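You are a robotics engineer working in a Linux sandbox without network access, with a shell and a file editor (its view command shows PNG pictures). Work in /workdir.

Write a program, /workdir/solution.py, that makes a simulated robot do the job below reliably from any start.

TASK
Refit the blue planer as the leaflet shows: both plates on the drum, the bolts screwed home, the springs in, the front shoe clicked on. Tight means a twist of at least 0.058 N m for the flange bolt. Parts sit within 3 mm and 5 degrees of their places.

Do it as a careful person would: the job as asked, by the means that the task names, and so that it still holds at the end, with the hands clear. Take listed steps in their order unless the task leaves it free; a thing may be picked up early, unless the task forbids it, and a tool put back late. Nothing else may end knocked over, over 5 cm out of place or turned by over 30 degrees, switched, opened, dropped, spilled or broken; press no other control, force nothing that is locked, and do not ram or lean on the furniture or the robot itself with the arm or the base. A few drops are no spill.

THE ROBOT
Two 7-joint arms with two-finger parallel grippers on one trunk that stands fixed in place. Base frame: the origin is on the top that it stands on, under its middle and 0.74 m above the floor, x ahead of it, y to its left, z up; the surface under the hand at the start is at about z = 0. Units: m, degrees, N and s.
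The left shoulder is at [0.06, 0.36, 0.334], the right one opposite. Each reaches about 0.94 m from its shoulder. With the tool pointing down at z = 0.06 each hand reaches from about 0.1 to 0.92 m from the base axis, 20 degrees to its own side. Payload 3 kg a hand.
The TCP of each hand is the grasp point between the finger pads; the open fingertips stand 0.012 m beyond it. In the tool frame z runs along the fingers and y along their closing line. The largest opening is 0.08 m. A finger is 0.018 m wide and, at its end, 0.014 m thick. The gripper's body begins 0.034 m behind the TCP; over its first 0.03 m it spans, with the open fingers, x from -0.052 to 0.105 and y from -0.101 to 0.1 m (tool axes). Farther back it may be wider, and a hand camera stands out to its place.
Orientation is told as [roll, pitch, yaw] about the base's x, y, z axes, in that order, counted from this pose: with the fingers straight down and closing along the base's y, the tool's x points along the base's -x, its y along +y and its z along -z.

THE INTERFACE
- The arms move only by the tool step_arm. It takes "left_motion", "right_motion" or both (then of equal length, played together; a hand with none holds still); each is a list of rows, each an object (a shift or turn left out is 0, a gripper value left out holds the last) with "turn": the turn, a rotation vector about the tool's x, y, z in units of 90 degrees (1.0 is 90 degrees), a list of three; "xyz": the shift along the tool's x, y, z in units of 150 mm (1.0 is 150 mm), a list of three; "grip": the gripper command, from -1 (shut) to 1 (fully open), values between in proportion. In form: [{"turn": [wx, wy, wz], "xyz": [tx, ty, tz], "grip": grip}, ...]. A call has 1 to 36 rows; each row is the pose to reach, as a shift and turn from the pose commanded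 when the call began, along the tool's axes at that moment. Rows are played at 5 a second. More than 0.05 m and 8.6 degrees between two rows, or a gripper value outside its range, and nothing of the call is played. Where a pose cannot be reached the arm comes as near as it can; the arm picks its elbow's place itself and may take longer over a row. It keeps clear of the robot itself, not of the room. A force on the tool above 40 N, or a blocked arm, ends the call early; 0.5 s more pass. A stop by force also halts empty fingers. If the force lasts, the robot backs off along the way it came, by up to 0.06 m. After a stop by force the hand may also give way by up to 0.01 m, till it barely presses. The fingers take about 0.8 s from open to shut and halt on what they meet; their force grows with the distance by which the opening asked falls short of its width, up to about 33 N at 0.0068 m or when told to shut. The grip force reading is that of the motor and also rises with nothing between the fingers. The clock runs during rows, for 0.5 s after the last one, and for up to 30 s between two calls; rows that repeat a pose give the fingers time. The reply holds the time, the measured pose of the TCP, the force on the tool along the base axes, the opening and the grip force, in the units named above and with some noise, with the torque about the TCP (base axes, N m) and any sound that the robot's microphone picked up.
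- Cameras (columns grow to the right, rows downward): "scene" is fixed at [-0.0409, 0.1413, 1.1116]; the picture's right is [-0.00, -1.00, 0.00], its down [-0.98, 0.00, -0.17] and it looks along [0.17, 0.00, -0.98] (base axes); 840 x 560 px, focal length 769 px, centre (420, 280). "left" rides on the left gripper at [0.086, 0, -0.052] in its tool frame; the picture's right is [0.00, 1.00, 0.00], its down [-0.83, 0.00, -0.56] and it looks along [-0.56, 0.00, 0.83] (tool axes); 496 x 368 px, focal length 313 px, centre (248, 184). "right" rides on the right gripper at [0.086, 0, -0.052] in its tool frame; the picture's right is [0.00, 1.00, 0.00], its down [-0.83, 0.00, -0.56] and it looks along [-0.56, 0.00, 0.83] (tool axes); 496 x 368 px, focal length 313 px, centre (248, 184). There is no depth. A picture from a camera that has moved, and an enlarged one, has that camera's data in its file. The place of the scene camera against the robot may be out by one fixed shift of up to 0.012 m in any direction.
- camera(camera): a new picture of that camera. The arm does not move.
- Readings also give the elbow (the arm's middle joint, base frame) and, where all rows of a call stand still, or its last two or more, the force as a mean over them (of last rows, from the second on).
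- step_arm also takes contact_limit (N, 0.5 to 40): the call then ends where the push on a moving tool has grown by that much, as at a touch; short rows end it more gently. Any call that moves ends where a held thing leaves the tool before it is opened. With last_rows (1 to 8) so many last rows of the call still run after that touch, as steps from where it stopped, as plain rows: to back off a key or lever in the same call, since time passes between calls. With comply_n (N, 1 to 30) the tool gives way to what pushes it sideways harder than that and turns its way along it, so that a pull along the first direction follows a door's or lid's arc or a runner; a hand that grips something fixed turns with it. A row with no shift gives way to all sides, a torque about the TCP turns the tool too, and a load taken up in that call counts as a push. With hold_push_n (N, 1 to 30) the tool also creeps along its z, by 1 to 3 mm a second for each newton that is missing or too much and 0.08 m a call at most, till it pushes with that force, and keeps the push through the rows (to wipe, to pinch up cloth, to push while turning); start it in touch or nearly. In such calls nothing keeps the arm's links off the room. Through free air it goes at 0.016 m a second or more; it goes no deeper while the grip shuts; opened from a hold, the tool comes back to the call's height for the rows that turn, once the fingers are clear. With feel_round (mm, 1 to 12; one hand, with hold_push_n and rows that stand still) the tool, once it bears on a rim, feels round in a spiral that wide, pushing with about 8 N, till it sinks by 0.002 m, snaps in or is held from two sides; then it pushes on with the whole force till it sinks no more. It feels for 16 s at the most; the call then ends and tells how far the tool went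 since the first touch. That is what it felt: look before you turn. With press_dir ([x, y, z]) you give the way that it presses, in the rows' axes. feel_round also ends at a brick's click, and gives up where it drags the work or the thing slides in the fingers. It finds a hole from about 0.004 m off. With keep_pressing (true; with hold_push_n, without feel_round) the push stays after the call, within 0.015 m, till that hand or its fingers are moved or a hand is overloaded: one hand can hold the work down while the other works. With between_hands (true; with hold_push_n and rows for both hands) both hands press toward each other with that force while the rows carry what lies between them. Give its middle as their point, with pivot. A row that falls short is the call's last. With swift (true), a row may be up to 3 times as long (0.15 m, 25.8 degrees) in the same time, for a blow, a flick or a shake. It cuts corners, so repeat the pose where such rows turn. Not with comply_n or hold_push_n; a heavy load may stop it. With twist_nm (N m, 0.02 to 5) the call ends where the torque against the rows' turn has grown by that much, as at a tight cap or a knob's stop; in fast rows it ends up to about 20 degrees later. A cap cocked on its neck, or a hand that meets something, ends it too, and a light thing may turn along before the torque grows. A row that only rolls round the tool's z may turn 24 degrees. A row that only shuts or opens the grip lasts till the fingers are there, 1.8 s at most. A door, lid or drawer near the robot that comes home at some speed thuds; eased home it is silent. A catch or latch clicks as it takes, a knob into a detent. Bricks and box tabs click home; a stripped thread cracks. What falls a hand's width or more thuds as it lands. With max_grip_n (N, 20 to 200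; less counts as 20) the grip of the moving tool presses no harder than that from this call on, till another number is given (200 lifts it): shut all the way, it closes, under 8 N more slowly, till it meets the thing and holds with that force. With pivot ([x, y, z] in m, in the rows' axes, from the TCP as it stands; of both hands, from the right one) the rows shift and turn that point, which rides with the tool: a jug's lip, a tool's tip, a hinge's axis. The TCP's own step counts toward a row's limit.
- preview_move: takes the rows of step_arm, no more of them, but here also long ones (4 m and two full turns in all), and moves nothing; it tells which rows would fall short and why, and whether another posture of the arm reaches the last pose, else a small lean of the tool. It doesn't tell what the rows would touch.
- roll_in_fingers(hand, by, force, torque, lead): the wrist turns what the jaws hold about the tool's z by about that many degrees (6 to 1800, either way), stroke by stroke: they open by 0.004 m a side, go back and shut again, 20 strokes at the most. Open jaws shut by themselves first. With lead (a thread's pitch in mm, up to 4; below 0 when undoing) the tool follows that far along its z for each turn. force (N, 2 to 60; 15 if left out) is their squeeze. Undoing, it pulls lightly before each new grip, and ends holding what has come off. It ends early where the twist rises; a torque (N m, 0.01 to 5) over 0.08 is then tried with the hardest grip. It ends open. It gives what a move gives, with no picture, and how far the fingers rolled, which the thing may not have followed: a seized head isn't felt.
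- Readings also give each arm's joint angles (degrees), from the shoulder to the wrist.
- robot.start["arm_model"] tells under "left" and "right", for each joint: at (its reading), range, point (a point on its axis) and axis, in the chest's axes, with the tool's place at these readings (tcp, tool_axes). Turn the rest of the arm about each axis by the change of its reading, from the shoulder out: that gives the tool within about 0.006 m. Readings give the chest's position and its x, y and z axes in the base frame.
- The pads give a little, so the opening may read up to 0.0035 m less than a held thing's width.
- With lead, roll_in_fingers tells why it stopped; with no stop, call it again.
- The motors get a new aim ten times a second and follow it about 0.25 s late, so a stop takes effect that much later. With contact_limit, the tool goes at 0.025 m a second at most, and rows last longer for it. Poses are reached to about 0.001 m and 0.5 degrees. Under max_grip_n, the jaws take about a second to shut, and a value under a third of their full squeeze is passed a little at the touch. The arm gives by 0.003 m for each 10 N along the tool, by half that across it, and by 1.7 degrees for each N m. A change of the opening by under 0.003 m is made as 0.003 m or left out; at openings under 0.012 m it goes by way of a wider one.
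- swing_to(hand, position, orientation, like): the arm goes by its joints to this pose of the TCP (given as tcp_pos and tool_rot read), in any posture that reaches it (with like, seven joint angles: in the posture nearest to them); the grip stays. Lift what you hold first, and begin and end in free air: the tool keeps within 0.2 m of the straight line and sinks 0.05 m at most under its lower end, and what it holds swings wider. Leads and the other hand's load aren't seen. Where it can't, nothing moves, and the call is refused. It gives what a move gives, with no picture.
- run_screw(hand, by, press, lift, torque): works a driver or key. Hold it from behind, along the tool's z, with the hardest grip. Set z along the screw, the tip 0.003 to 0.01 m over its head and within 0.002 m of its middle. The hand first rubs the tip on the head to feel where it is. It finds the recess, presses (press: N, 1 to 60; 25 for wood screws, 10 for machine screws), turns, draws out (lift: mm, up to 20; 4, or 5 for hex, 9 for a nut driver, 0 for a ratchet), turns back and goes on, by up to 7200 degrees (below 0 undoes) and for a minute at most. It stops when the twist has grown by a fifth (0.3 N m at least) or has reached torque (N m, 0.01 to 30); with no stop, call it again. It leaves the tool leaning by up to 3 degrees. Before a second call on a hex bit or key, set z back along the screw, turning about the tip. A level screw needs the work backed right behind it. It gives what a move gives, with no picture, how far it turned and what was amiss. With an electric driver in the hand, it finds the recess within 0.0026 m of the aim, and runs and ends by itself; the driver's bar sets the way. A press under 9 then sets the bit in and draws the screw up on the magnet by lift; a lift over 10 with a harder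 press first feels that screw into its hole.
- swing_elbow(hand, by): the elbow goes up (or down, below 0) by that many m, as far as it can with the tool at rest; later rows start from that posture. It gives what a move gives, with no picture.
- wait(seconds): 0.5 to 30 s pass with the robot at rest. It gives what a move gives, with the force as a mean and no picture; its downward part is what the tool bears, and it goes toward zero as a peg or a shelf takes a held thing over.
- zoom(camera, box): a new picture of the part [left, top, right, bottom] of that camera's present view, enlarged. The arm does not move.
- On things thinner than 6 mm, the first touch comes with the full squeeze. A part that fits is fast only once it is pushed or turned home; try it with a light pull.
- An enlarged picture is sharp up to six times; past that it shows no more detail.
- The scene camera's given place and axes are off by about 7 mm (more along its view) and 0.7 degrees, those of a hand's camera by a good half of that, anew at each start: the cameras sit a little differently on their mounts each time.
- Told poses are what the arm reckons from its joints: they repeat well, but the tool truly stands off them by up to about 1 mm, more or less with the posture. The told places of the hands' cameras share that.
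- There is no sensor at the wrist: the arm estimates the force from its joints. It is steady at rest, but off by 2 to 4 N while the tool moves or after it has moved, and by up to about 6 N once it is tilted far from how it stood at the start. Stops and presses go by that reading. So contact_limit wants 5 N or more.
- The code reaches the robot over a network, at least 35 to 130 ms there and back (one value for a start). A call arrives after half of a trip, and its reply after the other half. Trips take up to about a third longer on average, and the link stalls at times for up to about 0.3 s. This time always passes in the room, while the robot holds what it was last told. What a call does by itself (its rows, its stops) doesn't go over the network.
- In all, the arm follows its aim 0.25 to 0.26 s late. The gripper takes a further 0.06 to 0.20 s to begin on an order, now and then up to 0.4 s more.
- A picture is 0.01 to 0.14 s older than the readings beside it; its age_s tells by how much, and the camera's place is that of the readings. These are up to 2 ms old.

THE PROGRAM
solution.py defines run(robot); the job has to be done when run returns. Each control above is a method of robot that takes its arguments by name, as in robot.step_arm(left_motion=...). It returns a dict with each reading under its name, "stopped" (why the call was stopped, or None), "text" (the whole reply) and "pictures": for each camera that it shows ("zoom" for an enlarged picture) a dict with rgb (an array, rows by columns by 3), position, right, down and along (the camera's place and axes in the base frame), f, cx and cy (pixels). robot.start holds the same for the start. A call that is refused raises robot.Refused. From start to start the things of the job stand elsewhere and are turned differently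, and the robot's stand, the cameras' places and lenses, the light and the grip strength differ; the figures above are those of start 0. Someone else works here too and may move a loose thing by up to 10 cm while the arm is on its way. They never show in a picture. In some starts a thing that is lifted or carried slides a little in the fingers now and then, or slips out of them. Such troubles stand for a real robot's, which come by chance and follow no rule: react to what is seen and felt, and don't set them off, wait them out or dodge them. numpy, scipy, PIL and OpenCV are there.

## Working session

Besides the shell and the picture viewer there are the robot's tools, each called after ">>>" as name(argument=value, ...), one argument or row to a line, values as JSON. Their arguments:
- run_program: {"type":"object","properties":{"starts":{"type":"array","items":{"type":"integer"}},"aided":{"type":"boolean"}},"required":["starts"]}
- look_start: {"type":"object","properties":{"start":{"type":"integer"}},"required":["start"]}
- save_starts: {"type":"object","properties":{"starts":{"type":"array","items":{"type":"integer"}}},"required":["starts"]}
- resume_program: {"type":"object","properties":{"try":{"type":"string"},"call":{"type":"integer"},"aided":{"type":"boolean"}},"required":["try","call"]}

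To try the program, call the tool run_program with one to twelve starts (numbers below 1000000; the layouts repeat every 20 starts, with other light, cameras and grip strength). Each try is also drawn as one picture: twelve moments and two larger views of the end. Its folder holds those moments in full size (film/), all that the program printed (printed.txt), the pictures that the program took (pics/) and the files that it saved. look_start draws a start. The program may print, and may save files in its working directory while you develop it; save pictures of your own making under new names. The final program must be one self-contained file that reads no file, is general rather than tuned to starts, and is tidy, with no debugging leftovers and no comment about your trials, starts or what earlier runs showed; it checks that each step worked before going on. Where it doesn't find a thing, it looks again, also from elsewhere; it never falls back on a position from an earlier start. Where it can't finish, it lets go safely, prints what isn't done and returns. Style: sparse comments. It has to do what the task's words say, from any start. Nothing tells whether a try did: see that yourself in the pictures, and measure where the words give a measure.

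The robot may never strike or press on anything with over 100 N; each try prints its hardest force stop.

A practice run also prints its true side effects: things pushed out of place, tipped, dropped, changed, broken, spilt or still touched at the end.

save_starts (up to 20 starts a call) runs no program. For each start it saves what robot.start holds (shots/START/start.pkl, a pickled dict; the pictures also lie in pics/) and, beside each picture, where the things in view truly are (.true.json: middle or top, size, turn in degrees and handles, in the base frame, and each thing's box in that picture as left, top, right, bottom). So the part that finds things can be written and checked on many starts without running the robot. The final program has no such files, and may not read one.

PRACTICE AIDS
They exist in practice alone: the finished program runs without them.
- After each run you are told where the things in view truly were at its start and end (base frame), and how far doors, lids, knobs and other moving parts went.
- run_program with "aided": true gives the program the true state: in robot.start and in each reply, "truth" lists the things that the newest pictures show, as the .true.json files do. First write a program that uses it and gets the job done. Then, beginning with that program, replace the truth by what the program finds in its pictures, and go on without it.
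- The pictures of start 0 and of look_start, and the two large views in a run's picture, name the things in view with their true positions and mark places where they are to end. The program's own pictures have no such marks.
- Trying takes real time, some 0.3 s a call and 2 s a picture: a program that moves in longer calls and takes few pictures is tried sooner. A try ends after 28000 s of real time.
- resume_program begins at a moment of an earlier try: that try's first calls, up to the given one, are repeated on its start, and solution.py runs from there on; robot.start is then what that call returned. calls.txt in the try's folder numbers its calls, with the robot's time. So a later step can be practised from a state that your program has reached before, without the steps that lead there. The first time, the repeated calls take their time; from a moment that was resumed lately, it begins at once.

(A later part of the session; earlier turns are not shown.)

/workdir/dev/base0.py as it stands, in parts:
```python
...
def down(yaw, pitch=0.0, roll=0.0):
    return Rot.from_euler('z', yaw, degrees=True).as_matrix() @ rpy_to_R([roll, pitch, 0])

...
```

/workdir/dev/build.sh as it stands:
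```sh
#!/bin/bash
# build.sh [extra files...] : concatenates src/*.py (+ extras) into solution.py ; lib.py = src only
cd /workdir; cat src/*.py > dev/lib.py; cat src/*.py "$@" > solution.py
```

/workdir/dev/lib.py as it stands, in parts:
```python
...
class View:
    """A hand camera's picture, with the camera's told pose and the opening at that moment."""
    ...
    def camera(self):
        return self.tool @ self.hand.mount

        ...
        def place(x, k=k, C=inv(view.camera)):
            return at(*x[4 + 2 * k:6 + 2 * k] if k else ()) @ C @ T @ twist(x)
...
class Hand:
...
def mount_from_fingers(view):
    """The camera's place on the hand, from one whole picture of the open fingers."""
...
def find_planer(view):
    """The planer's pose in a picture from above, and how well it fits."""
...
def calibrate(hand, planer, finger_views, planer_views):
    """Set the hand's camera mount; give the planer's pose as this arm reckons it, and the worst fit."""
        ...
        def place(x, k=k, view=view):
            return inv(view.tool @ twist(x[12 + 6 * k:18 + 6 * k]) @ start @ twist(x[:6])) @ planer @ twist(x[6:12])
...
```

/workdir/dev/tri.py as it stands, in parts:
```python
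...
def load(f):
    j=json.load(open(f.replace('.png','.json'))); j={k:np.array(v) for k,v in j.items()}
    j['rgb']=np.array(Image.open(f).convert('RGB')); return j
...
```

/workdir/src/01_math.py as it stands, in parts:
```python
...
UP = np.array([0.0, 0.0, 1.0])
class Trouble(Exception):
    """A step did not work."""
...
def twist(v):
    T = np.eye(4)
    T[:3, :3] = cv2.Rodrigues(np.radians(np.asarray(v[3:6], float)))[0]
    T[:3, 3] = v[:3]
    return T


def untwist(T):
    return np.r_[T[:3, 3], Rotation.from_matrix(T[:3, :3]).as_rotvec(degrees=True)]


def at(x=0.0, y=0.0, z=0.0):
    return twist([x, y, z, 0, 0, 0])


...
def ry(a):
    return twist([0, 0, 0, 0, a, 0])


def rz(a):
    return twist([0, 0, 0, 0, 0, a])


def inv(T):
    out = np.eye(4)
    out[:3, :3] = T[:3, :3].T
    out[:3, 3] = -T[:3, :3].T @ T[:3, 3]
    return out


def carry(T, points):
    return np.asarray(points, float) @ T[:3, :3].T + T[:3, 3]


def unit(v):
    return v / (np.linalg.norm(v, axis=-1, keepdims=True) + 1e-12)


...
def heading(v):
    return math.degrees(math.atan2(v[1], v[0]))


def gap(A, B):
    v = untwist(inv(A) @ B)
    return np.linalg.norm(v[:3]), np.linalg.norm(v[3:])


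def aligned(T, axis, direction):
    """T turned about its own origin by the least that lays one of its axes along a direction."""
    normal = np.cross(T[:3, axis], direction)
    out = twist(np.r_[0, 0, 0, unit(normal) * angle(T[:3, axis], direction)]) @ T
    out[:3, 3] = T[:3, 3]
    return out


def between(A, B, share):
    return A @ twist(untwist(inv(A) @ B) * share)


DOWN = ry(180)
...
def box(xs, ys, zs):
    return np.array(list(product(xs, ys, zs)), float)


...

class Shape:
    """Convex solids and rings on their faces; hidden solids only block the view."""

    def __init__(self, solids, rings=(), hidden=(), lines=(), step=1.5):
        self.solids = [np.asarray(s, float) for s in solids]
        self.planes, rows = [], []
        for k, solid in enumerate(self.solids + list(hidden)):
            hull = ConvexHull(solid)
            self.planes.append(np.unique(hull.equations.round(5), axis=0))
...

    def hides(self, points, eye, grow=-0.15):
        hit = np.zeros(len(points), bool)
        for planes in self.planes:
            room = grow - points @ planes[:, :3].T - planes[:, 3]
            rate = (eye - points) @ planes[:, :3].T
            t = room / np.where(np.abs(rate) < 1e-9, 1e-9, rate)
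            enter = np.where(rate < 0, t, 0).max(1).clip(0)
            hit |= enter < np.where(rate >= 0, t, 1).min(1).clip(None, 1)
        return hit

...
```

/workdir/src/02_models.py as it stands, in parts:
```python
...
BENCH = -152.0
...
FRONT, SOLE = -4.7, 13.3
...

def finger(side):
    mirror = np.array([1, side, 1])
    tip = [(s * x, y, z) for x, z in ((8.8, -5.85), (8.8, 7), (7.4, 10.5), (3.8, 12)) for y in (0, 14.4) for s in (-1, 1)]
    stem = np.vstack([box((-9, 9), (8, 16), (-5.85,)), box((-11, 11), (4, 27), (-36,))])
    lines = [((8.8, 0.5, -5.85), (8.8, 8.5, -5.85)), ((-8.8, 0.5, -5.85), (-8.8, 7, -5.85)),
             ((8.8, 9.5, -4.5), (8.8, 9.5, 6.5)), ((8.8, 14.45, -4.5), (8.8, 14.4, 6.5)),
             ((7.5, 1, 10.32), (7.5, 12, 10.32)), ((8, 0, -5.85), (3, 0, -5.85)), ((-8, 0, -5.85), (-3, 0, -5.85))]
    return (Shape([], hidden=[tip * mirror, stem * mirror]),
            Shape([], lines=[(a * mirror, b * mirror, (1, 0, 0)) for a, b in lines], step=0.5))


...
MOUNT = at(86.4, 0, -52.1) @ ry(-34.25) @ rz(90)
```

View /workdir/view/a.png

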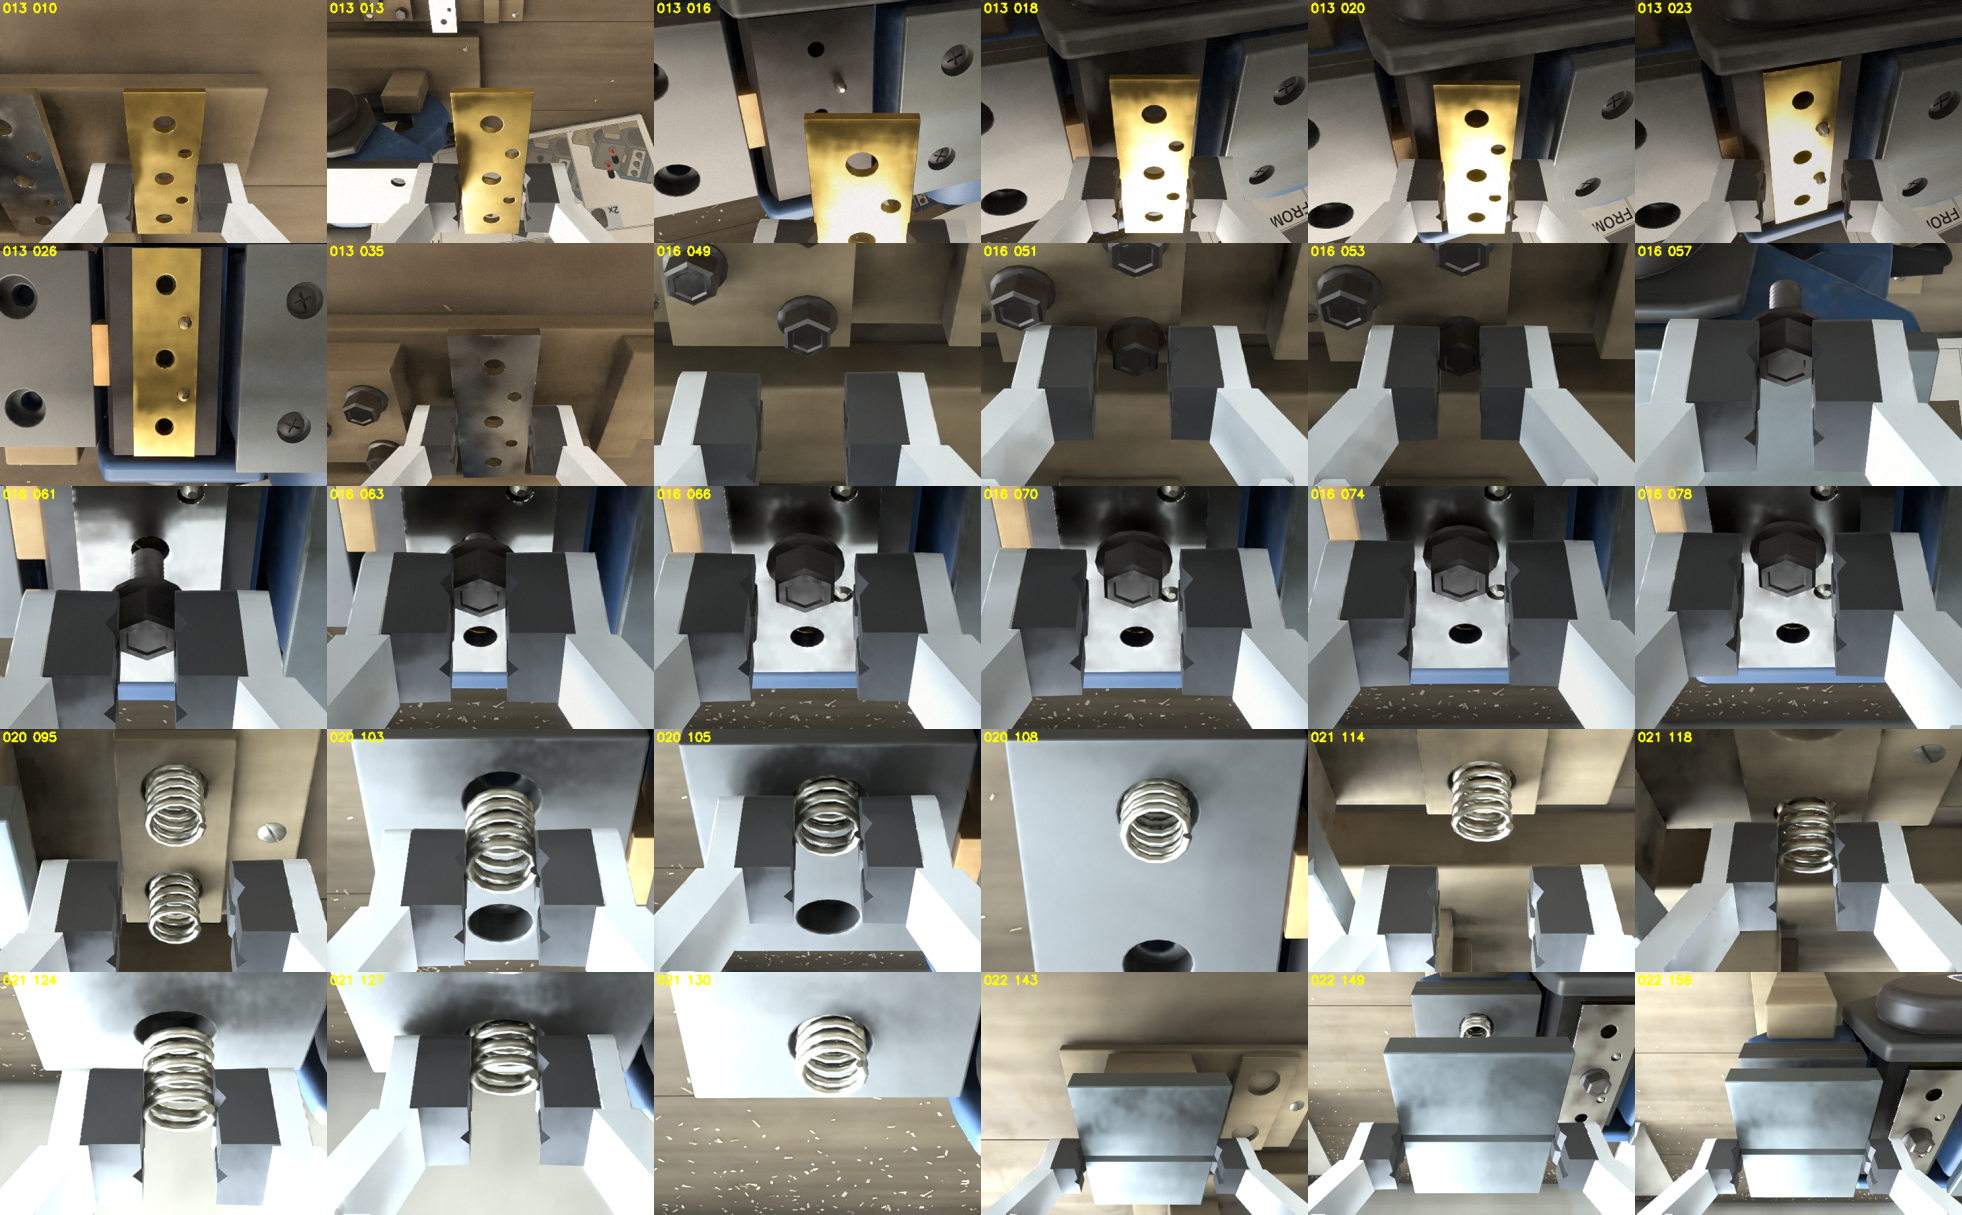

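```bash
cd /workdir && cp -r src dev/src_v1 && cat > src/04_kinematics.py <<'EOF'


# ---------------------------------------------------------------- arm model

class Linkage:
    """Kinematics of one arm, and balls that enclose its links; base is the base frame's pose."""

    def __init__(self, start, side):
        model = start['arm_model'][side]
        chest = pose(start['chest axes'], start['chest position'])
        self.side, self.base = 1 if side == 'left' else -1, np.eye(4)
        self.zero, self.range = np.array(model['at'], float), np.array(model['range'], float)
        self.points = carry(chest, np.array(model['point']) * 1000)
        self.axes = unit(np.array(model['axis']) @ chest[:3, :3].T)
        self.tool = chest @ pose(model['tool_axes'], model['tcp'])

    def frames(self, q):
        T, points, axes = self.base, np.empty((7, 3)), np.empty((7, 3))
        for i, (point, axis, turn) in enumerate(zip(self.points, self.axes, q - self.zero)):
            points[i], axes[i] = T[:3, :3] @ point + T[:3, 3], T[:3, :3] @ axis
            step = np.eye(4)
            step[:3, :3] = cv2.Rodrigues(axis * math.radians(turn))[0]
            step[:3, 3] = point - step[:3, :3] @ point
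            T = T @ step
        return points, axes, T @ self.tool

    def solve(self, goal, q, rounds=40):
        """Joint angles near q that reach the goal, or None."""
        q = np.array(q, float)
        for _ in range(rounds):
            points, axes, T = self.frames(q)
            error = np.r_[(goal[:3, 3] - T[:3, 3]) / 400, cv2.Rodrigues(goal[:3, :3] @ T[:3, :3].T)[0].ravel()]
            size = np.linalg.norm(error)
            if size < 2e-3:
                return q
            J = np.vstack([np.cross(axes, T[:3, 3] - points).T / 400, axes.T])
            q += np.degrees(J.T @ np.linalg.solve(J @ J.T + 1e-3 * np.eye(6), error * min(1, 0.4 / size)))
            q = q.clip(self.range[:, 0], self.range[:, 1])
        return None

    def postures(self, goal):
        """Postures with the elbow up or swung a little that reach the goal."""
        wrist = carry(inv(self.base) @ goal, [0, 0, -207]) - self.points[1]
        for swing in (0, 25, -25, 55, -55):
            q = np.array([-self.side * heading(wrist) - swing, 10, swing, 125, 0, 50, 0])
            _, axes, T = self.frames(q)
            roll = untwist(inv(T) @ aligned(goal, 2, T[:3, 2]))[5] * (axes[6] @ T[:3, 2])
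            middle = self.range[6].mean()
            q[6] = np.clip((roll - middle + 180) % 360 - 180 + middle, *self.range[6])
            q = self.solve(goal, q)
            if q is not None:
                yield q

    def slack(self, q):
        return np.minimum(q - self.range[:, 0], self.range[:, 1] - q).min()

    def balls(self, q):
        """Rows of x, y, z, radius for the column with the upper arm, the forearm with the wrist, and the hand."""
        p, a, T = self.frames(q)
        foot = self.base @ at(*self.points[1, :2])
        upper, fore, z = unit(p[2] - p[1]), a[4] * -self.side, T[:3, 2]
        column = [(carry(foot, [x, 0, h]), r) for x, h, r in ((0, 20, 78), (-70, 40, 92), (0, 100, 66), (0, 170, 60))]
        column += [(foot[:3, 3] + 245 * UP - 40 * a[1], 62), (p[1] + 68 * a[1], 64), (p[1] - 68 * a[1], 64),
                   (p[1] + 80 * upper + 40 * a[1], 62), (p[1] + 160 * upper, 60), (p[1] + 230 * upper, 60)]
        arm = [(p[3] + 50 * a[3], 62), (p[3] - 50 * a[3], 62)]
        arm += [(p[4] - t * fore - s * a[5], r) for t, s, r in (
            (320, 0, 62), (260, 0, 60), (200, 10, 58), (145, 55, 48), (95, 78, 44), (45, 84, 46), (0, 82, 52),
            (0, 40, 52), (0, 0, 52))]
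        arm += [(p[6] - t * z, 49) for t in (145, 110, 75, 40)]
        arm += [(p[6] - 22 * z + 55 * unit(T[:3, 0] + self.side * T[:3, 1]), 30)]
        hand = [(carry(T, [0, y, -68]), 36) for y in (-72, -36, 0, 36, 72)]
        hand += [(carry(T, [90, 0, -65]), 22), (T[:3, 3], 25)]
        return [np.array([np.r_[c, r] for c, r in rows]) for rows in (column, arm, hand)]
EOF
cat > src/05_hand.py <<'EOF'


# ---------------------------------------------------------------- one arm and its camera

class Hand:
    """Poses are in the base frame at first, and in the planer's frame once that is found."""

    def __init__(self, robot, side):
        self.robot, self.side = robot, side
        self.linkage = Linkage(robot.start, side)
        picture = robot.start['pictures'][side]
        self.f, self.frame = picture['f'], np.array(picture['rgb'].shape[1::-1], float)
        self.mount, self.told_mount, self.offsets, self.calibrated = MOUNT, MOUNT, [], False
        self.bias = np.zeros(3)
        self.read(robot.start)
        self.aim = self.tool

    def rebase(self, planer):
        self.linkage.base, self.tool, self.aim = (inv(planer) @ T for T in (self.linkage.base, self.tool, self.aim))

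    def read(self, reply):
        side, told = self.side, np.eye(4)
        told[:3, :3] = Rotation.from_euler('xyz', reply[side + '_tool_rot'], degrees=True).as_matrix()
        told[:3, 3] = np.array(reply[side + '_tcp_pos']) * 1000
        self.tool = at(*-self.bias) @ self.linkage.base @ told @ DOWN
        self.q = np.array(reply[side + '_joint angles'], float)
        self.opening, self.squeeze = reply[side + '_opening'] * 1000, reply[side + '_grip_force']
        self.force = np.array(reply[side + '_ft_force'], float)
        self.stopped, self.text = reply['stopped'], reply['text']

    def rows(self, path, opening=None):
        grip = {} if opening is None else {'grip': float(np.clip(opening / 40 - 1, -1, 1))}
        steps = [untwist(inv(self.aim) @ T) for T in path]
        return {self.side + '_motion': [{'xyz': (v[:3] / 150).tolist(), 'turn': (v[3:] / 90).tolist(), **grip}
                                        for v in steps]}

    def play(self, path, opening=None, **options):
        """Run through the poses; True unless the call was stopped."""
        for i in range(0, len(path), 36):
            part = path[i:i + 36]
            self.read(self.robot.step_arm(**self.rows(part, opening), **options))
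            self.aim = self.tool if self.stopped or 'hold_push_n' in options else part[-1]
            if self.stopped:
                return False
        return True

    def reaches(self, vias):
        return self.side + ' hand would fall short' not in self.robot.preview_move(**self.rows(vias))

    def move(self, *vias, speed=150, opening=None):
        """Straight through free air, made good once if the arm ends off the goal."""
        goal = vias[-1]
        for _ in range(2):
            if not self.play(polyline(self.aim, vias, speed / 5, 7.5) + [goal], opening):
                raise Trouble(f'the {self.side} arm was stopped: {self.stopped}')
            length, turn = gap(self.tool, goal)
            if length < 1.5 and turn < 0.8:
                return
            self.aim, vias = self.tool, [goal]
        if length > 4 or turn > 2:
            raise Trouble(f'the {self.side} arm fell short')

    def feel(self, goal, limit=6, speed=12):
        """Slowly toward the goal; True if something was touched on the way."""
        return not self.play(polyline(self.aim, [goal], speed / 5, 3) + [goal], contact_limit=limit)

    def grip(self, opening, force=200):
        self.play([self.aim] * 2, opening, max_grip_n=force)
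        return self.opening

    def swing(self, q):
        goal = self.linkage.frames(q)[2]
        told = inv(self.linkage.base) @ goal @ DOWN
        turn = Rotation.from_matrix(told[:3, :3]).as_euler('xyz', degrees=True)
        self.read(self.robot.swing_to(hand=self.side, position=(told[:3, 3] / 1000).tolist(),
                                      orientation=turn.tolist(), like=q.tolist()))
        self.aim = self.tool
        if self.stopped:
            raise Trouble(f'the {self.side} arm was stopped: {self.stopped}')

    def look(self, points=None, margin=0.0):
        """A picture, enlarged to the given points and a margin round them."""
        if points is None:
            picture = self.robot.camera(camera=self.side)['pictures'][self.side]
        else:
            seen = carry(inv(self.tool @ self.mount), np.atleast_2d(points))
            depth = seen[:, 2:].clip(30)
            uv = self.frame / 2 + self.f * seen[:, :2] / depth
            low, high = (uv - margin * self.f / depth).min(0), (uv + margin * self.f / depth).max(0)
            half = self.frame / 2 * np.clip(((high - low) / self.frame).max(), 1 / 6, 1)
            middle = np.clip((low + high) / 2, half, self.frame - half)
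            window = np.r_[middle - half, middle + half].round().astype(int).tolist()
            picture = self.robot.zoom(camera=self.side, box=window)['pictures']['zoom']
        told = self.linkage.base @ pose([picture[k] for k in ('right', 'down', 'along')], picture['position'])
        if not self.calibrated:
            self.offsets.append((inv(self.tool @ MOUNT) @ told)[2, 3])
            self.told_mount = MOUNT @ at(z=np.mean(self.offsets))
        view = View(picture, self, told, self.opening)
        if self.calibrated:
            # A picture's pose is steadier than the tool's reading.
            self.bias += 0.5 * (self.tool - view.tool)[:3, 3]
            self.aim = self.tool = view.tool
        return view


def facing(target, distance, yaw, pitch=34.25):
    """The tool's pose whose camera looks at the target; the default pitch looks straight down."""
    turn = rz(yaw) @ ry(pitch) @ DOWN @ MOUNT
    turn[:3, 3] = target - distance * turn[:3, 2]
    return turn @ inv(MOUNT)
EOF
python3 - <<'EOF'
import re
s=open('/workdir/src/01_math.py').read()
s=s.replace('''def inv(T):''','''def pose(axes, metres):
    T = at(*np.array(metres) * 1000)
    T[:3, :3] = Rotation.from_matrix(np.array(axes).T).as_matrix()
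    return T


def inv(T):''')
s=s.replace('''def between(A, B, share):
    return A @ twist(untwist(inv(A) @ B) * share)
''','''def polyline(start, vias, length, turn):
    """Poses from the start through the vias, in steps of at most this length and turn."""
    path = []
    for A, B in zip([start, *vias], vias):
        v = untwist(inv(A) @ B)
        count = math.ceil(max(np.linalg.norm(v[:3]) / length, np.linalg.norm(v[3:]) / turn, 1e-6))
        path += [A @ twist(v * (i + 1) / count) for i in range(count)]
    return path


def raised(T, height):
    return at(z=max(0.0, height - T[2, 3])) @ T
''')
s=s.replace('''class Shape:''','''def skin(solids, step):
    """Points about a step apart on the faces of convex solids."""
    points = list(solids)
    for solid in solids:
        for a, b, c in solid[ConvexHull(solid).simplices]:
            count = math.ceil(2 * max(map(np.linalg.norm, (a - b, b - c, c - a))) / step)
            u, v = np.indices((count + 1, count + 1)).reshape(2, -1, 1) / count
            points.append((a + u * (b - a) + v * (c - a))[(u + v).ravel() < 1.001])
    points = np.vstack(points)
    return points[np.unique((points / step).round(), axis=0, return_index=True)[1]]


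class Shape:''')
s=s.replace('''    def hides(self''','''    def distance(self, points):
        return np.min([(points @ planes[:, :3].T + planes[:, 3]).max(1) for planes in self.planes], axis=0)

    def hides(self''')
open('/workdir/src/01_math.py','w').write(s)
EOF
cat > src/07_room.py <<'EOF'


# ---------------------------------------------------------------- moving about

# What stands round the drum: x from, to, y from, to, and the top.
FIXTURES = np.array([
    (-3000, 3000, -3000, 3000, BENCH),
    (-164, -100, 95, 277, -146), (-158.5, -106, 114, 156, -129), (-165, -101, 182, 194, -132),
    (-165, -101, 234, 246, -132), (-168.5, -97, -133, 3.6, -146), (-166.4, -99, -108.8, -68.8, -119.5),
    (-166, -99, -44.7, -16.6, -142.5), (-84, 84, -101, 225, -133.5), (-57, 57, -73, -39, -23),
    (-38.9, 38.9, -84.8, -28, FRONT), (-41, 41, -28, -20, -3.1), (-41, 41, -20, 26, 0),
    (-40.5, 40.5, 25.9, 191.7, SOLE), (-70, -41, -24, 127, 4), (41, 51, -23, 42, 4), (41, 75, 42, 125, 4),
    (-25, 25, 190, 228, -10)])
# Left to the leaflets and to the work at the next place.
KEEP_OUT = np.array([(100, 500, 30, 700, -50), (145, 500, -900, 700, 115), (-190, 145, -900, -322, -85)])
POST = np.array([(0, 0, 20, 55), (60, 0, 60, 36)] + [(0, 0, z, 25) for z in range(80, 900, 30)], float)
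BODY = skin([np.vstack([box((-18, 18), (-100, 100), (-34,)), box((-21, 21), (-103, 103), (-60, -112))]),
             box((-52, -20), (-17, 17), (-81, -43)), box((71, 107), (-14, 14), (-84, -46)),
             np.vstack([box((80,), (-5, 5), (-80, -68)), box((20,), (-5, 5), (-106, -94))])], 7)
TIPS = {side: skin(finger_solids(side), 2.5) for side in (-1, 1)}
HIGH, SWING_HEIGHT = 75, 200
PARKING = [np.array([turn, -20, 0, 125, 0, 75, 0.0]) for turn in (0, -70, -135)]


def outside(points, blocks):
    """By how much each point lies beside and above each block."""
    x, y, z = points.T[:3, :, None]
    return np.array([np.maximum(blocks[:, 0] - x, x - blocks[:, 1]), np.maximum(blocks[:, 2] - y, y - blocks[:, 3]),
                     z - blocks[:, 4]])


def apart(a, b):
    return (np.linalg.norm(a[:, None, :3] - b[:, :3], axis=2) - a[:, 3:] - b[:, 3]).min()


def room(tool, opening, things=()):
    """The hand's clearance, up to 10 mm; its body counts as 4 mm larger than it is."""
    fingers = np.vstack([TIPS[s] + [0, s * opening / 2, 0] for s in (-1, 1)])
    blocks, least = np.vstack([FIXTURES, KEEP_OUT]), 10.0
    for points, extra in ((carry(tool, fingers), 0), (carry(tool, BODY), 4)):
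        low, high = points.min(0) - 14, points.max(0) + 14
        near = blocks[(blocks[:, ::2][:, :2] < high[:2]).all(1) & (blocks[:, [1, 3, 4]] > low).all(1)]
        least = min(least, outside(points, near).max(0).min(initial=99) - extra)
        for thing in things:
            local = carry(inv(thing.pose), points)
            local = local[np.linalg.norm(local, axis=1) < thing.kind.radius + 14]
            least = min(least, thing.kind.shape.distance(local).min(initial=99) - extra)
    return least


class Cell:
    """Both arms, of which one works while the other stands turned away."""

    def __init__(self, robot):
        self.robot, self.things = robot, []
        self.hands = {side: Hand(robot, side) for side in ('left', 'right')}
        self.hand, self.parked = None, set()

    def fits(self, q, slack=5):
        linkage = self.hand.linkage
        if q is None or linkage.slack(q) < slack:
            return False
        column, arm, hand = linkage.balls(q)
        other = next(h for h in self.hands.values() if h is not self.hand)
        others = np.vstack(other.linkage.balls(other.q))
        others[:, :3] = carry(linkage.base @ inv(other.linkage.base), others[:, :3])
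        post, moving = np.c_[carry(linkage.base, POST[:, :3]), POST[:, 3]], np.vstack([arm, hand])
        free = np.linalg.norm(outside(arm, np.vstack([FIXTURES, KEEP_OUT])).clip(0), axis=0) - arm[:, 3:]
        return (free.min() > 5 and apart(moving, others) > 30 and apart(moving, post) > 12
                and apart(moving[7:], column) > 30)

    def follow(self, q, start, vias):
        """The posture in which a straight move through the vias would end, or None."""
        for T in polyline(start, vias, 60, 20):
            q = self.hand.linkage.solve(T, q)
            if not self.fits(q):
                return None
        return q

    def postures(self, goal, then=()):
        """Postures high over the goal from which the arm gets down to it and on through further poses."""
        for q in self.hand.linkage.postures(goal):
            if self.fits(q, 10) and self.follow(q, goal, then) is not None:
                q = self.follow(q, goal, [raised(goal, SWING_HEIGHT)])
                if q is not None:
                    yield q

    def can_reach(self, goal, then=()):
        return next(self.postures(goal, then), None) is not None

    def travel(self, goal, then=(), opening=None):
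        """Up, across and down to the goal, in a posture that also serves for the poses to follow."""
        hand = self.hand
        for height in (HIGH, SWING_HEIGHT):
            vias = [raised(hand.aim, height), raised(goal, height), goal]
            free = all(room(T, 80) > 9 for T in polyline(vias[0], vias[1:2], 40, 15))
            if free and self.follow(hand.q, hand.aim, [*vias, *then]) is not None and hand.reaches([*vias, *then]):
                return hand.move(*vias, opening=opening)
        hand.move(raised(hand.aim, SWING_HEIGHT))
        for q in self.postures(goal, then):
            for stops in ([q], [PARKING[0], q]):
                try:
                    for stop in stops:
                        hand.swing(stop)
                except self.robot.Refused:
                    continue
                vias = [raised(goal, SWING_HEIGHT), goal]
                if hand.reaches([*vias, *then]):
                    return hand.move(*vias, opening=opening)
                break
        raise Trouble(f'the {hand.side} arm finds no way there')

    def use(self, side):
        """Turn the other arm away and bring this one out."""
        for hand in sorted(self.hands.values(), key=lambda h: h.side == side):
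            if hand.side != side and hand.side not in self.parked:
                if hand is self.hand:
                    hand.move(raised(hand.aim, SWING_HEIGHT))
                for q in PARKING:
                    hand.swing(q)
                self.parked.add(hand.side)
            elif hand.side == side and side in self.parked:
                for q in PARKING[1::-1]:
                    hand.swing(q)
                self.parked.remove(side)
        self.hand = self.hands[side]
EOF
python3 - <<'EOF'
s=open('/workdir/src/02_models.py').read()
old=s[s.index('def finger(side):'):s.index('MOUNT =')]
new='''def finger_solids(side):
    tip = [(s * x, y, z) for x, z in ((8.8, -5.85), (8.8, 7), (7.4, 10.5), (3.8, 12))
           for y in (0, 14.4) for s in (-1, 1)]
    stem = np.vstack([box((-9, 9), (8, 16), (-5.85,)), box((-11, 11), (4, 27), (-24, -36))])
    return [np.array(solid) * [1, side, 1] for solid in (tip, stem)]


PAD_LINES = np.array([((8.8, 0.5, -5.85), (8.8, 8.5, -5.85)), ((-8.8, 0.5, -5.85), (-8.8, 7, -5.85)),
                      ((8.8, 9.5, -4.5), (8.8, 9.5, 6.5)), ((8.8, 14.45, -4.5), (8.8, 14.4, 6.5)),
                      ((7.5, 1, 10.32), (7.5, 12, 10.32)), ((8, 0, -5.85), (3, 0, -5.85)),
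                      ((-8, 0, -5.85), (-3, 0, -5.85))])
FINGERS = {s: Shape([], hidden=finger_solids(s)) for s in (-1, 1)}
PADS = {s: Shape([], lines=[(a, b, (1, 0, 0)) for a, b in PAD_LINES * [1, s, 1]], step=0.5) for s in (-1, 1)}
'''
open('/workdir/src/02_models.py','w').write(s.replace(old,new))
EOF
grep -rn "would fall short" runs/*/printed.txt | head -3; cat runs/026_start15/calls.txt | head -30
```

```text
runs/022_start14/printed.txt:2:{'stopped': None, 'text': 'left hand would fall short: row 1 (row 1: the arm would meet the other arm; short by 0.028 m and 2.0 degrees; no clear posture reaches the last pose from here; it does with the tool turned by [-15.0, 0.0, 0.0] degrees about the base axes)', 'left hand would fall short': 'row 1 (row 1: the arm would meet the other arm; short by 0.028 m and 2.0 degrees; no clear posture reaches the last pose from here; it does with the tool turned by [-15.0, 0.0, 0.0] degrees about the base axes)', 'truth': [{'name': 'setting plate', 'centre': [0.277, -0.09, 0.153], 'size': [0.024, 0.079, 0.002], 'yaw': -90.0, 'tilt': 0, 'foot_top_z': [0.152, 0.154]}, {'name': 'drum clamp plate', 'centre': [0.277, -0.09, 0.156], 'size': [0.027, 0.079, 0.004], 'yaw': -90.0, 'tilt': 0, 'foot_top_z': [0.154, 0.157]}, {'name': 'shoe spring', 'centre': [0.255, -0.147, 0.147], 'size': [0.014, 0.014, 0.017], 'yaw': -90.0, 'tilt': 0, 'foot_top_z': [0.139, 0.156]}, {'name': 'shoe spring', 'centre': [0.299, -0.146, 0.147], 'size': [0.014, 0.014, 0.017], 'yaw': -61.0, 'tilt': 0, 'foot_top_z': [0.139, 0.156]}, {'name': 'flange bolt', 'centre': [0.131, 0.055, 0.022], 'size': [0.014, 0.014, 0.018], 'yaw': -90.0, 'tilt': 0, 'foot_top_z': [0.013, 0.031]}, {'name': 'flange bolt', 'centre': [0.277, -0.09, 0.155], 'size': [0.014, 0.014, 0.018], 'yaw': -94.0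, 'tilt': 0, 'foot_top_z': [0.146, 0.164]}, {'name': 'flange bolt', 'centre': [0.146, 0.031, 0.022], 'size': [0.014, 0.014, 0.018], 'yaw': -90.0, 'tilt': 0, 'foot_top_z': [0.013, 0.031]}, {'name': 'front shoe', 'centre': [0.144, -0.18, 0.025], 'size': [0.058, 0.081, 0.033], 'yaw': -90.0, 'tilt': 0, 'foot_top_z': [0.008, 0.041]}, {'name': 'pivot nut', 'centre': [0.277, -0.47, 0.049], 'size': [0.036, 0.036, 0.025], 'yaw': -90.0, 'tilt': 0, 'foot_top_z': [0.037, 0.062]}]}
runs/022_start14/printed.txt:3:{'stopped': None, 'text': 'left hand would fall short: row 1 (row 1: the arm would meet the other arm; short by 0.014 m and 1.0 degrees; no clear posture reaches the last pose from here; it does with the tool turned by [-15.0, 0.0, 0.0] degrees about the base axes)', 'left hand would fall short': 'row 1 (row 1: the arm would meet the other arm; short by 0.014 m and 1.0 degrees; no clear posture reaches the last pose from here; it does with the tool turned by [-15.0, 0.0, 0.0] degrees about the base axes)', 'truth': [{'name': 'setting plate', 'centre': [0.277, -0.09, 0.153], 'size': [0.024, 0.079, 0.002], 'yaw': -90.0, 'tilt': 0, 'foot_top_z': [0.152, 0.154]}, {'name': 'drum clamp plate', 'centre': [0.277, -0.09, 0.156], 'size': [0.027, 0.079, 0.004], 'yaw': -90.0, 'tilt': 0, 'foot_top_z': [0.154, 0.157]}, {'name': 'shoe spring', 'centre': [0.255, -0.147, 0.147], 'size': [0.014, 0.014, 0.017], 'yaw': -90.0, 'tilt': 0, 'foot_top_z': [0.139, 0.156]}, {'name': 'shoe spring', 'centre': [0.299, -0.146, 0.147], 'size': [0.014, 0.014, 0.017], 'yaw': -61.0, 'tilt': 0, 'foot_top_z': [0.139, 0.156]}, {'name': 'flange bolt', 'centre': [0.131, 0.055, 0.022], 'size': [0.014, 0.014, 0.018], 'yaw': -90.0, 'tilt': 0, 'foot_top_z': [0.013, 0.031]}, {'name': 'flange bolt', 'centre': [0.277, -0.09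, 0.155], 'size': [0.014, 0.014, 0.018], 'yaw': -94.0, 'tilt': 0, 'foot_top_z': [0.146, 0.164]}, {'name': 'flange bolt', 'centre': [0.146, 0.031, 0.022], 'size': [0.014, 0.014, 0.018], 'yaw': -90.0, 'tilt': 0, 'foot_top_z': [0.013, 0.031]}, {'name': 'front shoe', 'centre': [0.144, -0.18, 0.025], 'size': [0.058, 0.081, 0.033], 'yaw': -90.0, 'tilt': 0, 'foot_top_z': [0.008, 0.041]}, {'name': 'pivot nut', 'centre': [0.277, -0.47, 0.049], 'size': [0.036, 0.036, 0.025], 'yaw': -90.0, 'tilt': 0, 'foot_top_z': [0.037, 0.062]}]}
1 2.0 s swing_to
2 3.7 s step_arm
3 6.6 s swing_to
4 7.6 s step_arm
5 10.3 s swing_to
6 11.2 s step_arm
7 11.3 s camera
8 13.0 s swing_to
9 14.0 s step_arm
10 14.1 s camera
11 17.6 s zoom
12 17.7 s zoom
13 19.0 s swing_to
14 20.0 s step_arm
15 20.1 s zoom
16 21.8 s swing_to
17 22.8 s step_arm
18 22.8 s zoom
19 25.4 s swing_to
20 26.4 s step_arm
21 26.5 s zoom
22 28.9 s step_arm
23 31.0 s swing_to
24 31.9 s step_arm
25 33.9 s step_arm
26 34.9 s step_arm
27 35.0 s zoom
28 37.0 s step_arm
29 39.8 s swing_to
30 40.8 s step_arm
```

```bash
cd /workdir && cat >> src/07_room.py <<'EOF'

    def view(self, target, margin, ways, distance=180):
        """A picture of the target from the first of these yaws and pitches that is free and in sight of it."""
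        for (yaw, pitch), extra in product(ways, (0, 60, 130)):
            goal = facing(target, distance + extra, yaw, pitch)
            sight = np.linspace(target, (goal @ MOUNT)[:3, 3], 30)[4:]
            if outside(sight, FIXTURES).max(0).min() > 2 and room(goal, 80, self.things) > 9 and self.can_reach(goal):
                self.travel(goal)
                return self.hand.look(target, margin)
        raise Trouble('there is no way to look there')

    def bring_out(self, side):
        """Make this arm the working one, with its camera set right against the planer."""
        self.use(side)
        hand = self.hand
        if hand.calibrated:
            return
        hand.grip(80)
        known = [h for h in self.hands.values() if h.calibrated]
        if known:
            hand.rebase(inv(known[0].linkage.base))
        else:
            hand.rebase(self.seek_planer())
        for attempt in range(3):
            self.travel(facing(np.array([-60, 60 * attempt, 0]), 380, 0))
            hand.mount = mount_from_fingers(hand.look())
            fingers = [hand.look(carry(hand.tool @ at(y=40 * s), PADS[s].points), 3) for s in (-1, 1)]
            aside = -80 * hand.linkage.side
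            views = [self.view(np.array([0, -15, 0]), 62, ways, 180 + 20 * attempt) for ways in (
                [(0, 34), (aside, 34)], [(0, 0), (aside / 2, 0)], [(aside, 10), (-aside, 10)])]
            planer, worth = calibrate(hand, np.eye(4), fingers, views)
            if worth > 0.4:
                hand.rebase(planer)
                hand.calibrated = True
                return
        raise Trouble(f'the {side} camera could not be set right')

    def seek_planer(self):
        hand = self.hand
        for x, y in ((300, 30), (380, -120), (380, 180), (520, 30)):
            q = next(hand.linkage.postures(facing(np.array([x, y, 0]), 550, 0)), None)
            if q is not None:
                hand.swing(q)
                view = hand.look()
                hand.mount = mount_from_fingers(view)
                planer, worth = find_planer(view)
                if worth > 0.45:
                    return planer
        raise Trouble('the planer was not found')
EOF
cat > dev/rec.py <<'EOF'


import pickle as _pk, time as _time, sys as _sys
_VIEWS = []
_TRUTH = [None]
_look = Hand.look
def _rec_look(self, *a, **k):
    v = _look(self, *a, **k)
    f, tags = _sys._getframe(1), []
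    while f and len(tags) < 4:
        tags.append(f.f_code.co_name); f = f.f_back
    _VIEWS.append(dict(side=self.side, tool=v.tool, told=v.told, told_mount=self.told_mount, read=self.tool, aim=self.aim, base=self.linkage.base, calibrated=self.calibrated, opening=v.opening, mount=self.mount, tag='<'.join(tags), note=_NOTE[0], q=self.q, truth=_TRUTH[0]))
    _pk.dump(_VIEWS, open('views.pkl', 'wb'))
    return v
_NOTE = [None]
Hand.look = _rec_look
_read = Hand.read
def _rec_read(self, reply):
    _read(self, reply)
    if reply.get('truth'): _TRUTH[0] = reply['truth']
Hand.read = _rec_read
np.set_printoptions(precision=2, suppress=True, linewidth=160)
EOF
cat > dev/g3.py <<'EOF'
def run(robot):
    truth = robot.start['truth']
    import random
    cell = Cell(robot)
    tr = {}
    for side, names, tiles in (('right', ('plate', 'bolt'), (185,)), ('left', ('spring', 'front shoe'), (-55, -215))):
        t0 = _time.process_time()
        cell.bring_out(side)
        h = cell.hand
        print(side, untwist(inv(h.linkage.base)), untwist(inv(MOUNT) @ h.mount), round(_time.process_time() - t0, 1))
        for y in tiles:
            _NOTE[0] = 'tile'
            cell.view(np.array([-133, y, -140]), 85, [(0, 34)], 320)
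            for t in _TRUTH[0]: tr[t['name'], tuple(np.round(t['centre'], 2))] = t
        for t in list(tr.values()):
            if any(n in t['name'] for n in names):
                c = carry(h.linkage.base, np.array(t['centre']) * 1000)
                _NOTE[0] = (t['name'], c, t['tilt'], t['yaw'])
                m = max(t['size']) * 500 + 9
                for ways in ([(0, 34), (90, 34), (-90, 34)], [(0, 0), (40, 0), (-40, 0)], [(-80 * h.linkage.side, 0), (80 * h.linkage.side, 0)]):
                    try: cell.view(c + np.random.uniform(-2, 2, 3), m, ways)
                    except Trouble as e: print(t['name'], ways[0], e)
        print(round(_time.process_time() - t0, 1))
EOF
dev/build.sh dev/rec.py dev/g3.py && python3 -c "
import sys,time; sys.path.insert(0,'dev'); t=time.time()
from lib import *
print(time.time()-t, len(BODY), len(TIPS[1]))
t=time.time()
for i in range(100): r=room(at(-114,-31,-125)@ry(-15)@DOWN,20)
print(r,(time.time()-t)/100)"
```

```text
0.4834592342376709 1431 740
0.9010759723768444 0.00032115936279296874
```

>>> run_program(
  starts=[0,16],
  aided=true,
)

```text
start 0: the program crashed; ended at 115 s after 91 calls; force stops 0; side effects: none; picture: runs/027_start0/film.png
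truly, at the start (base frame, m): setting plate middle [0.144, 0.2, 0.021], turned -90.0 degrees; drum clamp plate middle [0.144, 0.148, 0.022], turned -90.0 degrees; shoe spring middle [0.147, -0.101, 0.014], turned -87.0 degrees; shoe spring middle [0.163, -0.071, 0.014], turned -90.0 degrees; flange bolt middle [0.091, 0.134, 0.007], turned -62.0 degrees; flange bolt middle [0.161, 0.105, 0.022], turned -90.0 degrees; flange bolt middle [0.146, 0.081, 0.022], turned -90.0 degrees; front shoe middle [0.14, -0.2, 0.014], turned -84.0 degrees; planer leaflet middle [0.477, 0.329, 0.133], turned -83.0 degrees
truly, at the end (base frame, m): setting plate middle [0.144, 0.2, 0.021], turned -90.0 degrees; drum clamp plate middle [0.144, 0.148, 0.022], turned -90.0 degrees; shoe spring middle [0.147, -0.101, 0.014], turned -87.0 degrees; shoe spring middle [0.163, -0.071, 0.014], turned -90.0 degrees; flange bolt middle [0.091, 0.134, 0.007], turned -62.0 degrees; flange bolt middle [0.161, 0.105, 0.022], turned -90.0 degrees; flange bolt middle [0.146, 0.081, 0.022], turned -90.0 degrees; front shoe middle [0.14, -0.2, 0.014], turned -84.0 degrees; pivot nut middle [0.277, -0.42, 0.049], turned -90.0 degrees
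right [276.88 -40.12 152.12   0.     0.01  -0.02] [ 1.15  1.66  1.86 -0.05  0.45 -0.22] 5.1
setting plate (0, 0) there is no way to look there
flange bolt (0, 0) there is no way to look there
6.5
left [276.41 -38.94 152.08   0.08  -0.02  -0.36] [ 0.9   4.2  -7.84  0.03 -0.14  0.1 ] 1.5
Traceback (most recent call last):
  File "solution.py", line 821, in run
    cell.view(np.array([-133, y, -140]), 85, [(0, 34)], 320)
    ~~~~~~~~~^^^^^^^^^^^^^^^^^^^^^^^^^^^^^^^^^^^^^^^^^^^^^^^
  File "solution.py", line 747, in view
    raise Trouble('there is no way to look there')
<run_path>.Trouble: there is no way to look there

start 16: the program crashed; ended at 118 s after 92 calls; force stops 0; side effects: none; picture: runs/027_start16/film.png
truly, at the start (base frame, m): setting plate middle [0.244, 0.1, 0.021], turned -90.0 degrees; drum clamp plate middle [0.244, 0.048, 0.022], turned -90.0 degrees; shoe spring middle [0.223, -0.196, 0.014], turned -80.0 degrees; shoe spring middle [0.263, -0.171, 0.014], turned -90.0 degrees; flange bolt middle [0.231, 0.005, 0.022], turned -90.0 degrees; flange bolt middle [0.261, 0.005, 0.022], turned -90.0 degrees; flange bolt middle [0.246, -0.019, 0.022], turned -90.0 degrees; front shoe middle [0.241, -0.286, 0.018], turned 133.0 degrees; planer leaflet middle [0.619, 0.196, 0.133], turned -94.0 degrees; pivot nut middle [0.377, -0.52, 0.049], turned -90.0 degrees
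truly, at the end (base frame, m): setting plate middle [0.244, 0.1, 0.021], turned -90.0 degrees; drum clamp plate middle [0.244, 0.048, 0.022], turned -90.0 degrees; shoe spring middle [0.223, -0.196, 0.014], turned -80.0 degrees; shoe spring middle [0.263, -0.171, 0.014], turned -90.0 degrees; flange bolt middle [0.231, 0.005, 0.022], turned -90.0 degrees; flange bolt middle [0.261, 0.005, 0.022], turned -90.0 degrees; flange bolt middle [0.246, -0.019, 0.022], turned -90.0 degrees; front shoe middle [0.241, -0.286, 0.018], turned 133.0 degrees; pivot nut middle [0.377, -0.52, 0.049], turned -90.0 degrees
right [ 376.27 -140.18  151.72    0.      0.01    0.14] [-0.37 -0.57 -0.03  0.05  0.22 -0.12] 4.8
5.6
left [ 376.62 -139.05  151.74   -0.01    0.02    0.05] [ 1.45  3.21  4.08  0.07 -0.48  0.11] 1.8
Traceback (most recent call last):
  File "solution.py", line 821, in run
    cell.view(np.array([-133, y, -140]), 85, [(0, 34)], 320)
    ~~~~~~~~~^^^^^^^^^^^^^^^^^^^^^^^^^^^^^^^^^^^^^^^^^^^^^^^
  File "solution.py", line 747, in view
    raise Trouble('there is no way to look there')
<run_path>.Trouble: there is no way to look there
```

```bash
cd /workdir && cat > dev/fake.py <<'EOF'
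from off import *
LAY={0:(144,200),1:(244,200),2:(194,250),3:(244,350),4:(194,250),5:(194,250),6:(244,200),7:(244,200),8:(244,250),9:(244,100),10:(194,200),11:(244,150),12:(194,150),13:(244,300),14:(144,150),15:(244,250),16:(244,100),17:(144,200),18:(244,300),19:(244,100)}
class FR:
    Refused=RuntimeError
    def __init__(s,n): s.start=pickle.load(open(f'/workdir/shots/{n}/start.pkl','rb'))
def cell_for(n, side, xy=None, cls=None):
    c=(cls or Cell)(FR(n)); x0,y0=xy or LAY[n]
    for h in c.hands.values():
        h.rebase(at(x0+133,y0-240,152)); h.q=PARKING[2 if h.side!=side else 0]; h.aim=h.tool=h.linkage.frames(h.q)[2]
    c.hand=c.hands[side]
    return c
def why(c,q):
    linkage=c.hand.linkage
    column, arm, hand = linkage.balls(q)
    other = next(h for h in c.hands.values() if h is not c.hand)
    others = np.vstack(other.linkage.balls(other.q))
    post, moving = np.c_[carry(linkage.base, POST[:, :3]), POST[:, 3]], np.vstack([arm, hand])
    free = np.linalg.norm(outside(arm, np.vstack([FIXTURES, KEEP_OUT])).clip(0), axis=0) - arm[:, 3:]
    return dict(q=q.round(),slack=round(linkage.slack(q)),free=round(free.min()),others=round(apart(moving,others)),post=round(apart(moving,post)),own=round(apart(moving[7:],column)))
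EOF
cat > /tmp/t.py <<'EOF'
from fake import *
for n in (0,16):
    c=cell_for(n,'left')
    g=facing(np.array([-133,-55,-140]),320,0,34)
    print(room(g,80), c.can_reach(g))
    for q in c.hand.linkage.postures(g): print(why(c,q))
    print(c.hand.linkage.range.T)
c=cell_for(0,'right')
g=facing(np.array([-133,240,-130]),180,0,0)
print(room(g,80), c.can_reach(g))
for q in c.hand.linkage.postures(g): print(why(c,q))
EOF
PYTHONPATH=dev python3 /tmp/t.py
```

```text
Traceback (most recent call last):
  File "/tmp/t.py", line 1, in <module>
    from fake import *
  File "/workdir/dev/fake.py", line 1, in <module>
    from off import *
  File "/workdir/dev/off.py", line 2, in <module>
    from lib import *
  File "/workdir/dev/lib.py", line 9, in <module>
    import cv2
ModuleNotFoundError: No module named 'cv2'
```

```bash
cd /workdir && echo $PYTHONPATH; cp /tmp/t.py dev/t.py; python3 dev/t.py
```

```text
10.0 True
{'q': array([ 59.,   3.,   5., 130.,  33.,  67.,  46.]), 'slack': 44, 'free': 133, 'others': 130, 'post': 100, 'own': 314}
{'q': array([ 33.,   3.,  31., 130.,  32.,  67.,  47.]), 'slack': 44, 'free': 133, 'others': 132, 'post': 104, 'own': 285}
{'q': array([ 84.,   3., -20., 130.,  34.,  68.,  45.]), 'slack': 44, 'free': 133, 'others': 129, 'post': 98, 'own': 304}
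{'q': array([  1.,   6.,  64., 130.,  28.,  65.,  49.]), 'slack': 44, 'free': 133, 'others': 137, 'post': 112, 'own': 257}
{'q': array([113.,   4., -49., 130.,  36.,  69.,  44.]), 'slack': 44, 'free': 133, 'others': 126, 'post': 93, 'own': 272}
[[-164.  -99. -164.    6. -164.  -33. -209.]
 [ 164.   99.  164.  174.  164.  179.  119.]]
10.0 True
{'q': array([ 55.,  24.,   5., 100.,  28.,  77.,  48.]), 'slack': 71, 'free': 133, 'others': 121, 'post': 121, 'own': 362}
{'q': array([ 34.,  27.,  29., 100.,  18.,  73.,  55.]), 'slack': 64, 'free': 133, 'others': 130, 'post': 163, 'own': 356}
{'q': array([ 75.,  25., -18.,  99.,  36.,  80.,  43.]), 'slack': 74, 'free': 133, 'others': 112, 'post': 85, 'own': 367}
{'q': array([ 14.,  37.,  55., 101.,   2.,  71.,  65.]), 'slack': 54, 'free': 133, 'others': 147, 'post': 228, 'own': 346}
{'q': array([ 93.,  30., -40.,  98.,  45.,  86.,  38.]), 'slack': 69, 'free': 133, 'others': 101, 'post': 47, 'own': 371}
[[-164.  -99. -164.    6. -164.  -33. -209.]
 [ 164.   99.  164.  174.  164.  179.  119.]]
10.0 False
{'q': array([ 83.,  22.,  -0., 124.,   0.,  34.,  83.]), 'slack': 36, 'free': 101, 'others': 17, 'post': 21, 'own': 313}
{'q': array([ 62.,  23.,  21., 124., -14.,  35.,  93.]), 'slack': 26, 'free': 101, 'others': 17, 'post': 60, 'own': 323}
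{'q': array([104.,  23., -21., 124.,  14.,  35.,  73.]), 'slack': 46, 'free': 101, 'others': 17, 'post': -17, 'own': 301}
{'q': array([ 41.,  29.,  42., 123., -31.,  39., 104.]), 'slack': 15, 'free': 101, 'others': 17, 'post': 108, 'own': 321}
{'q': array([125.,  29., -42., 123.,  31.,  39.,  62.]), 'slack': 39, 'free': 101, 'others': 17, 'post': -61, 'own': 271}
```

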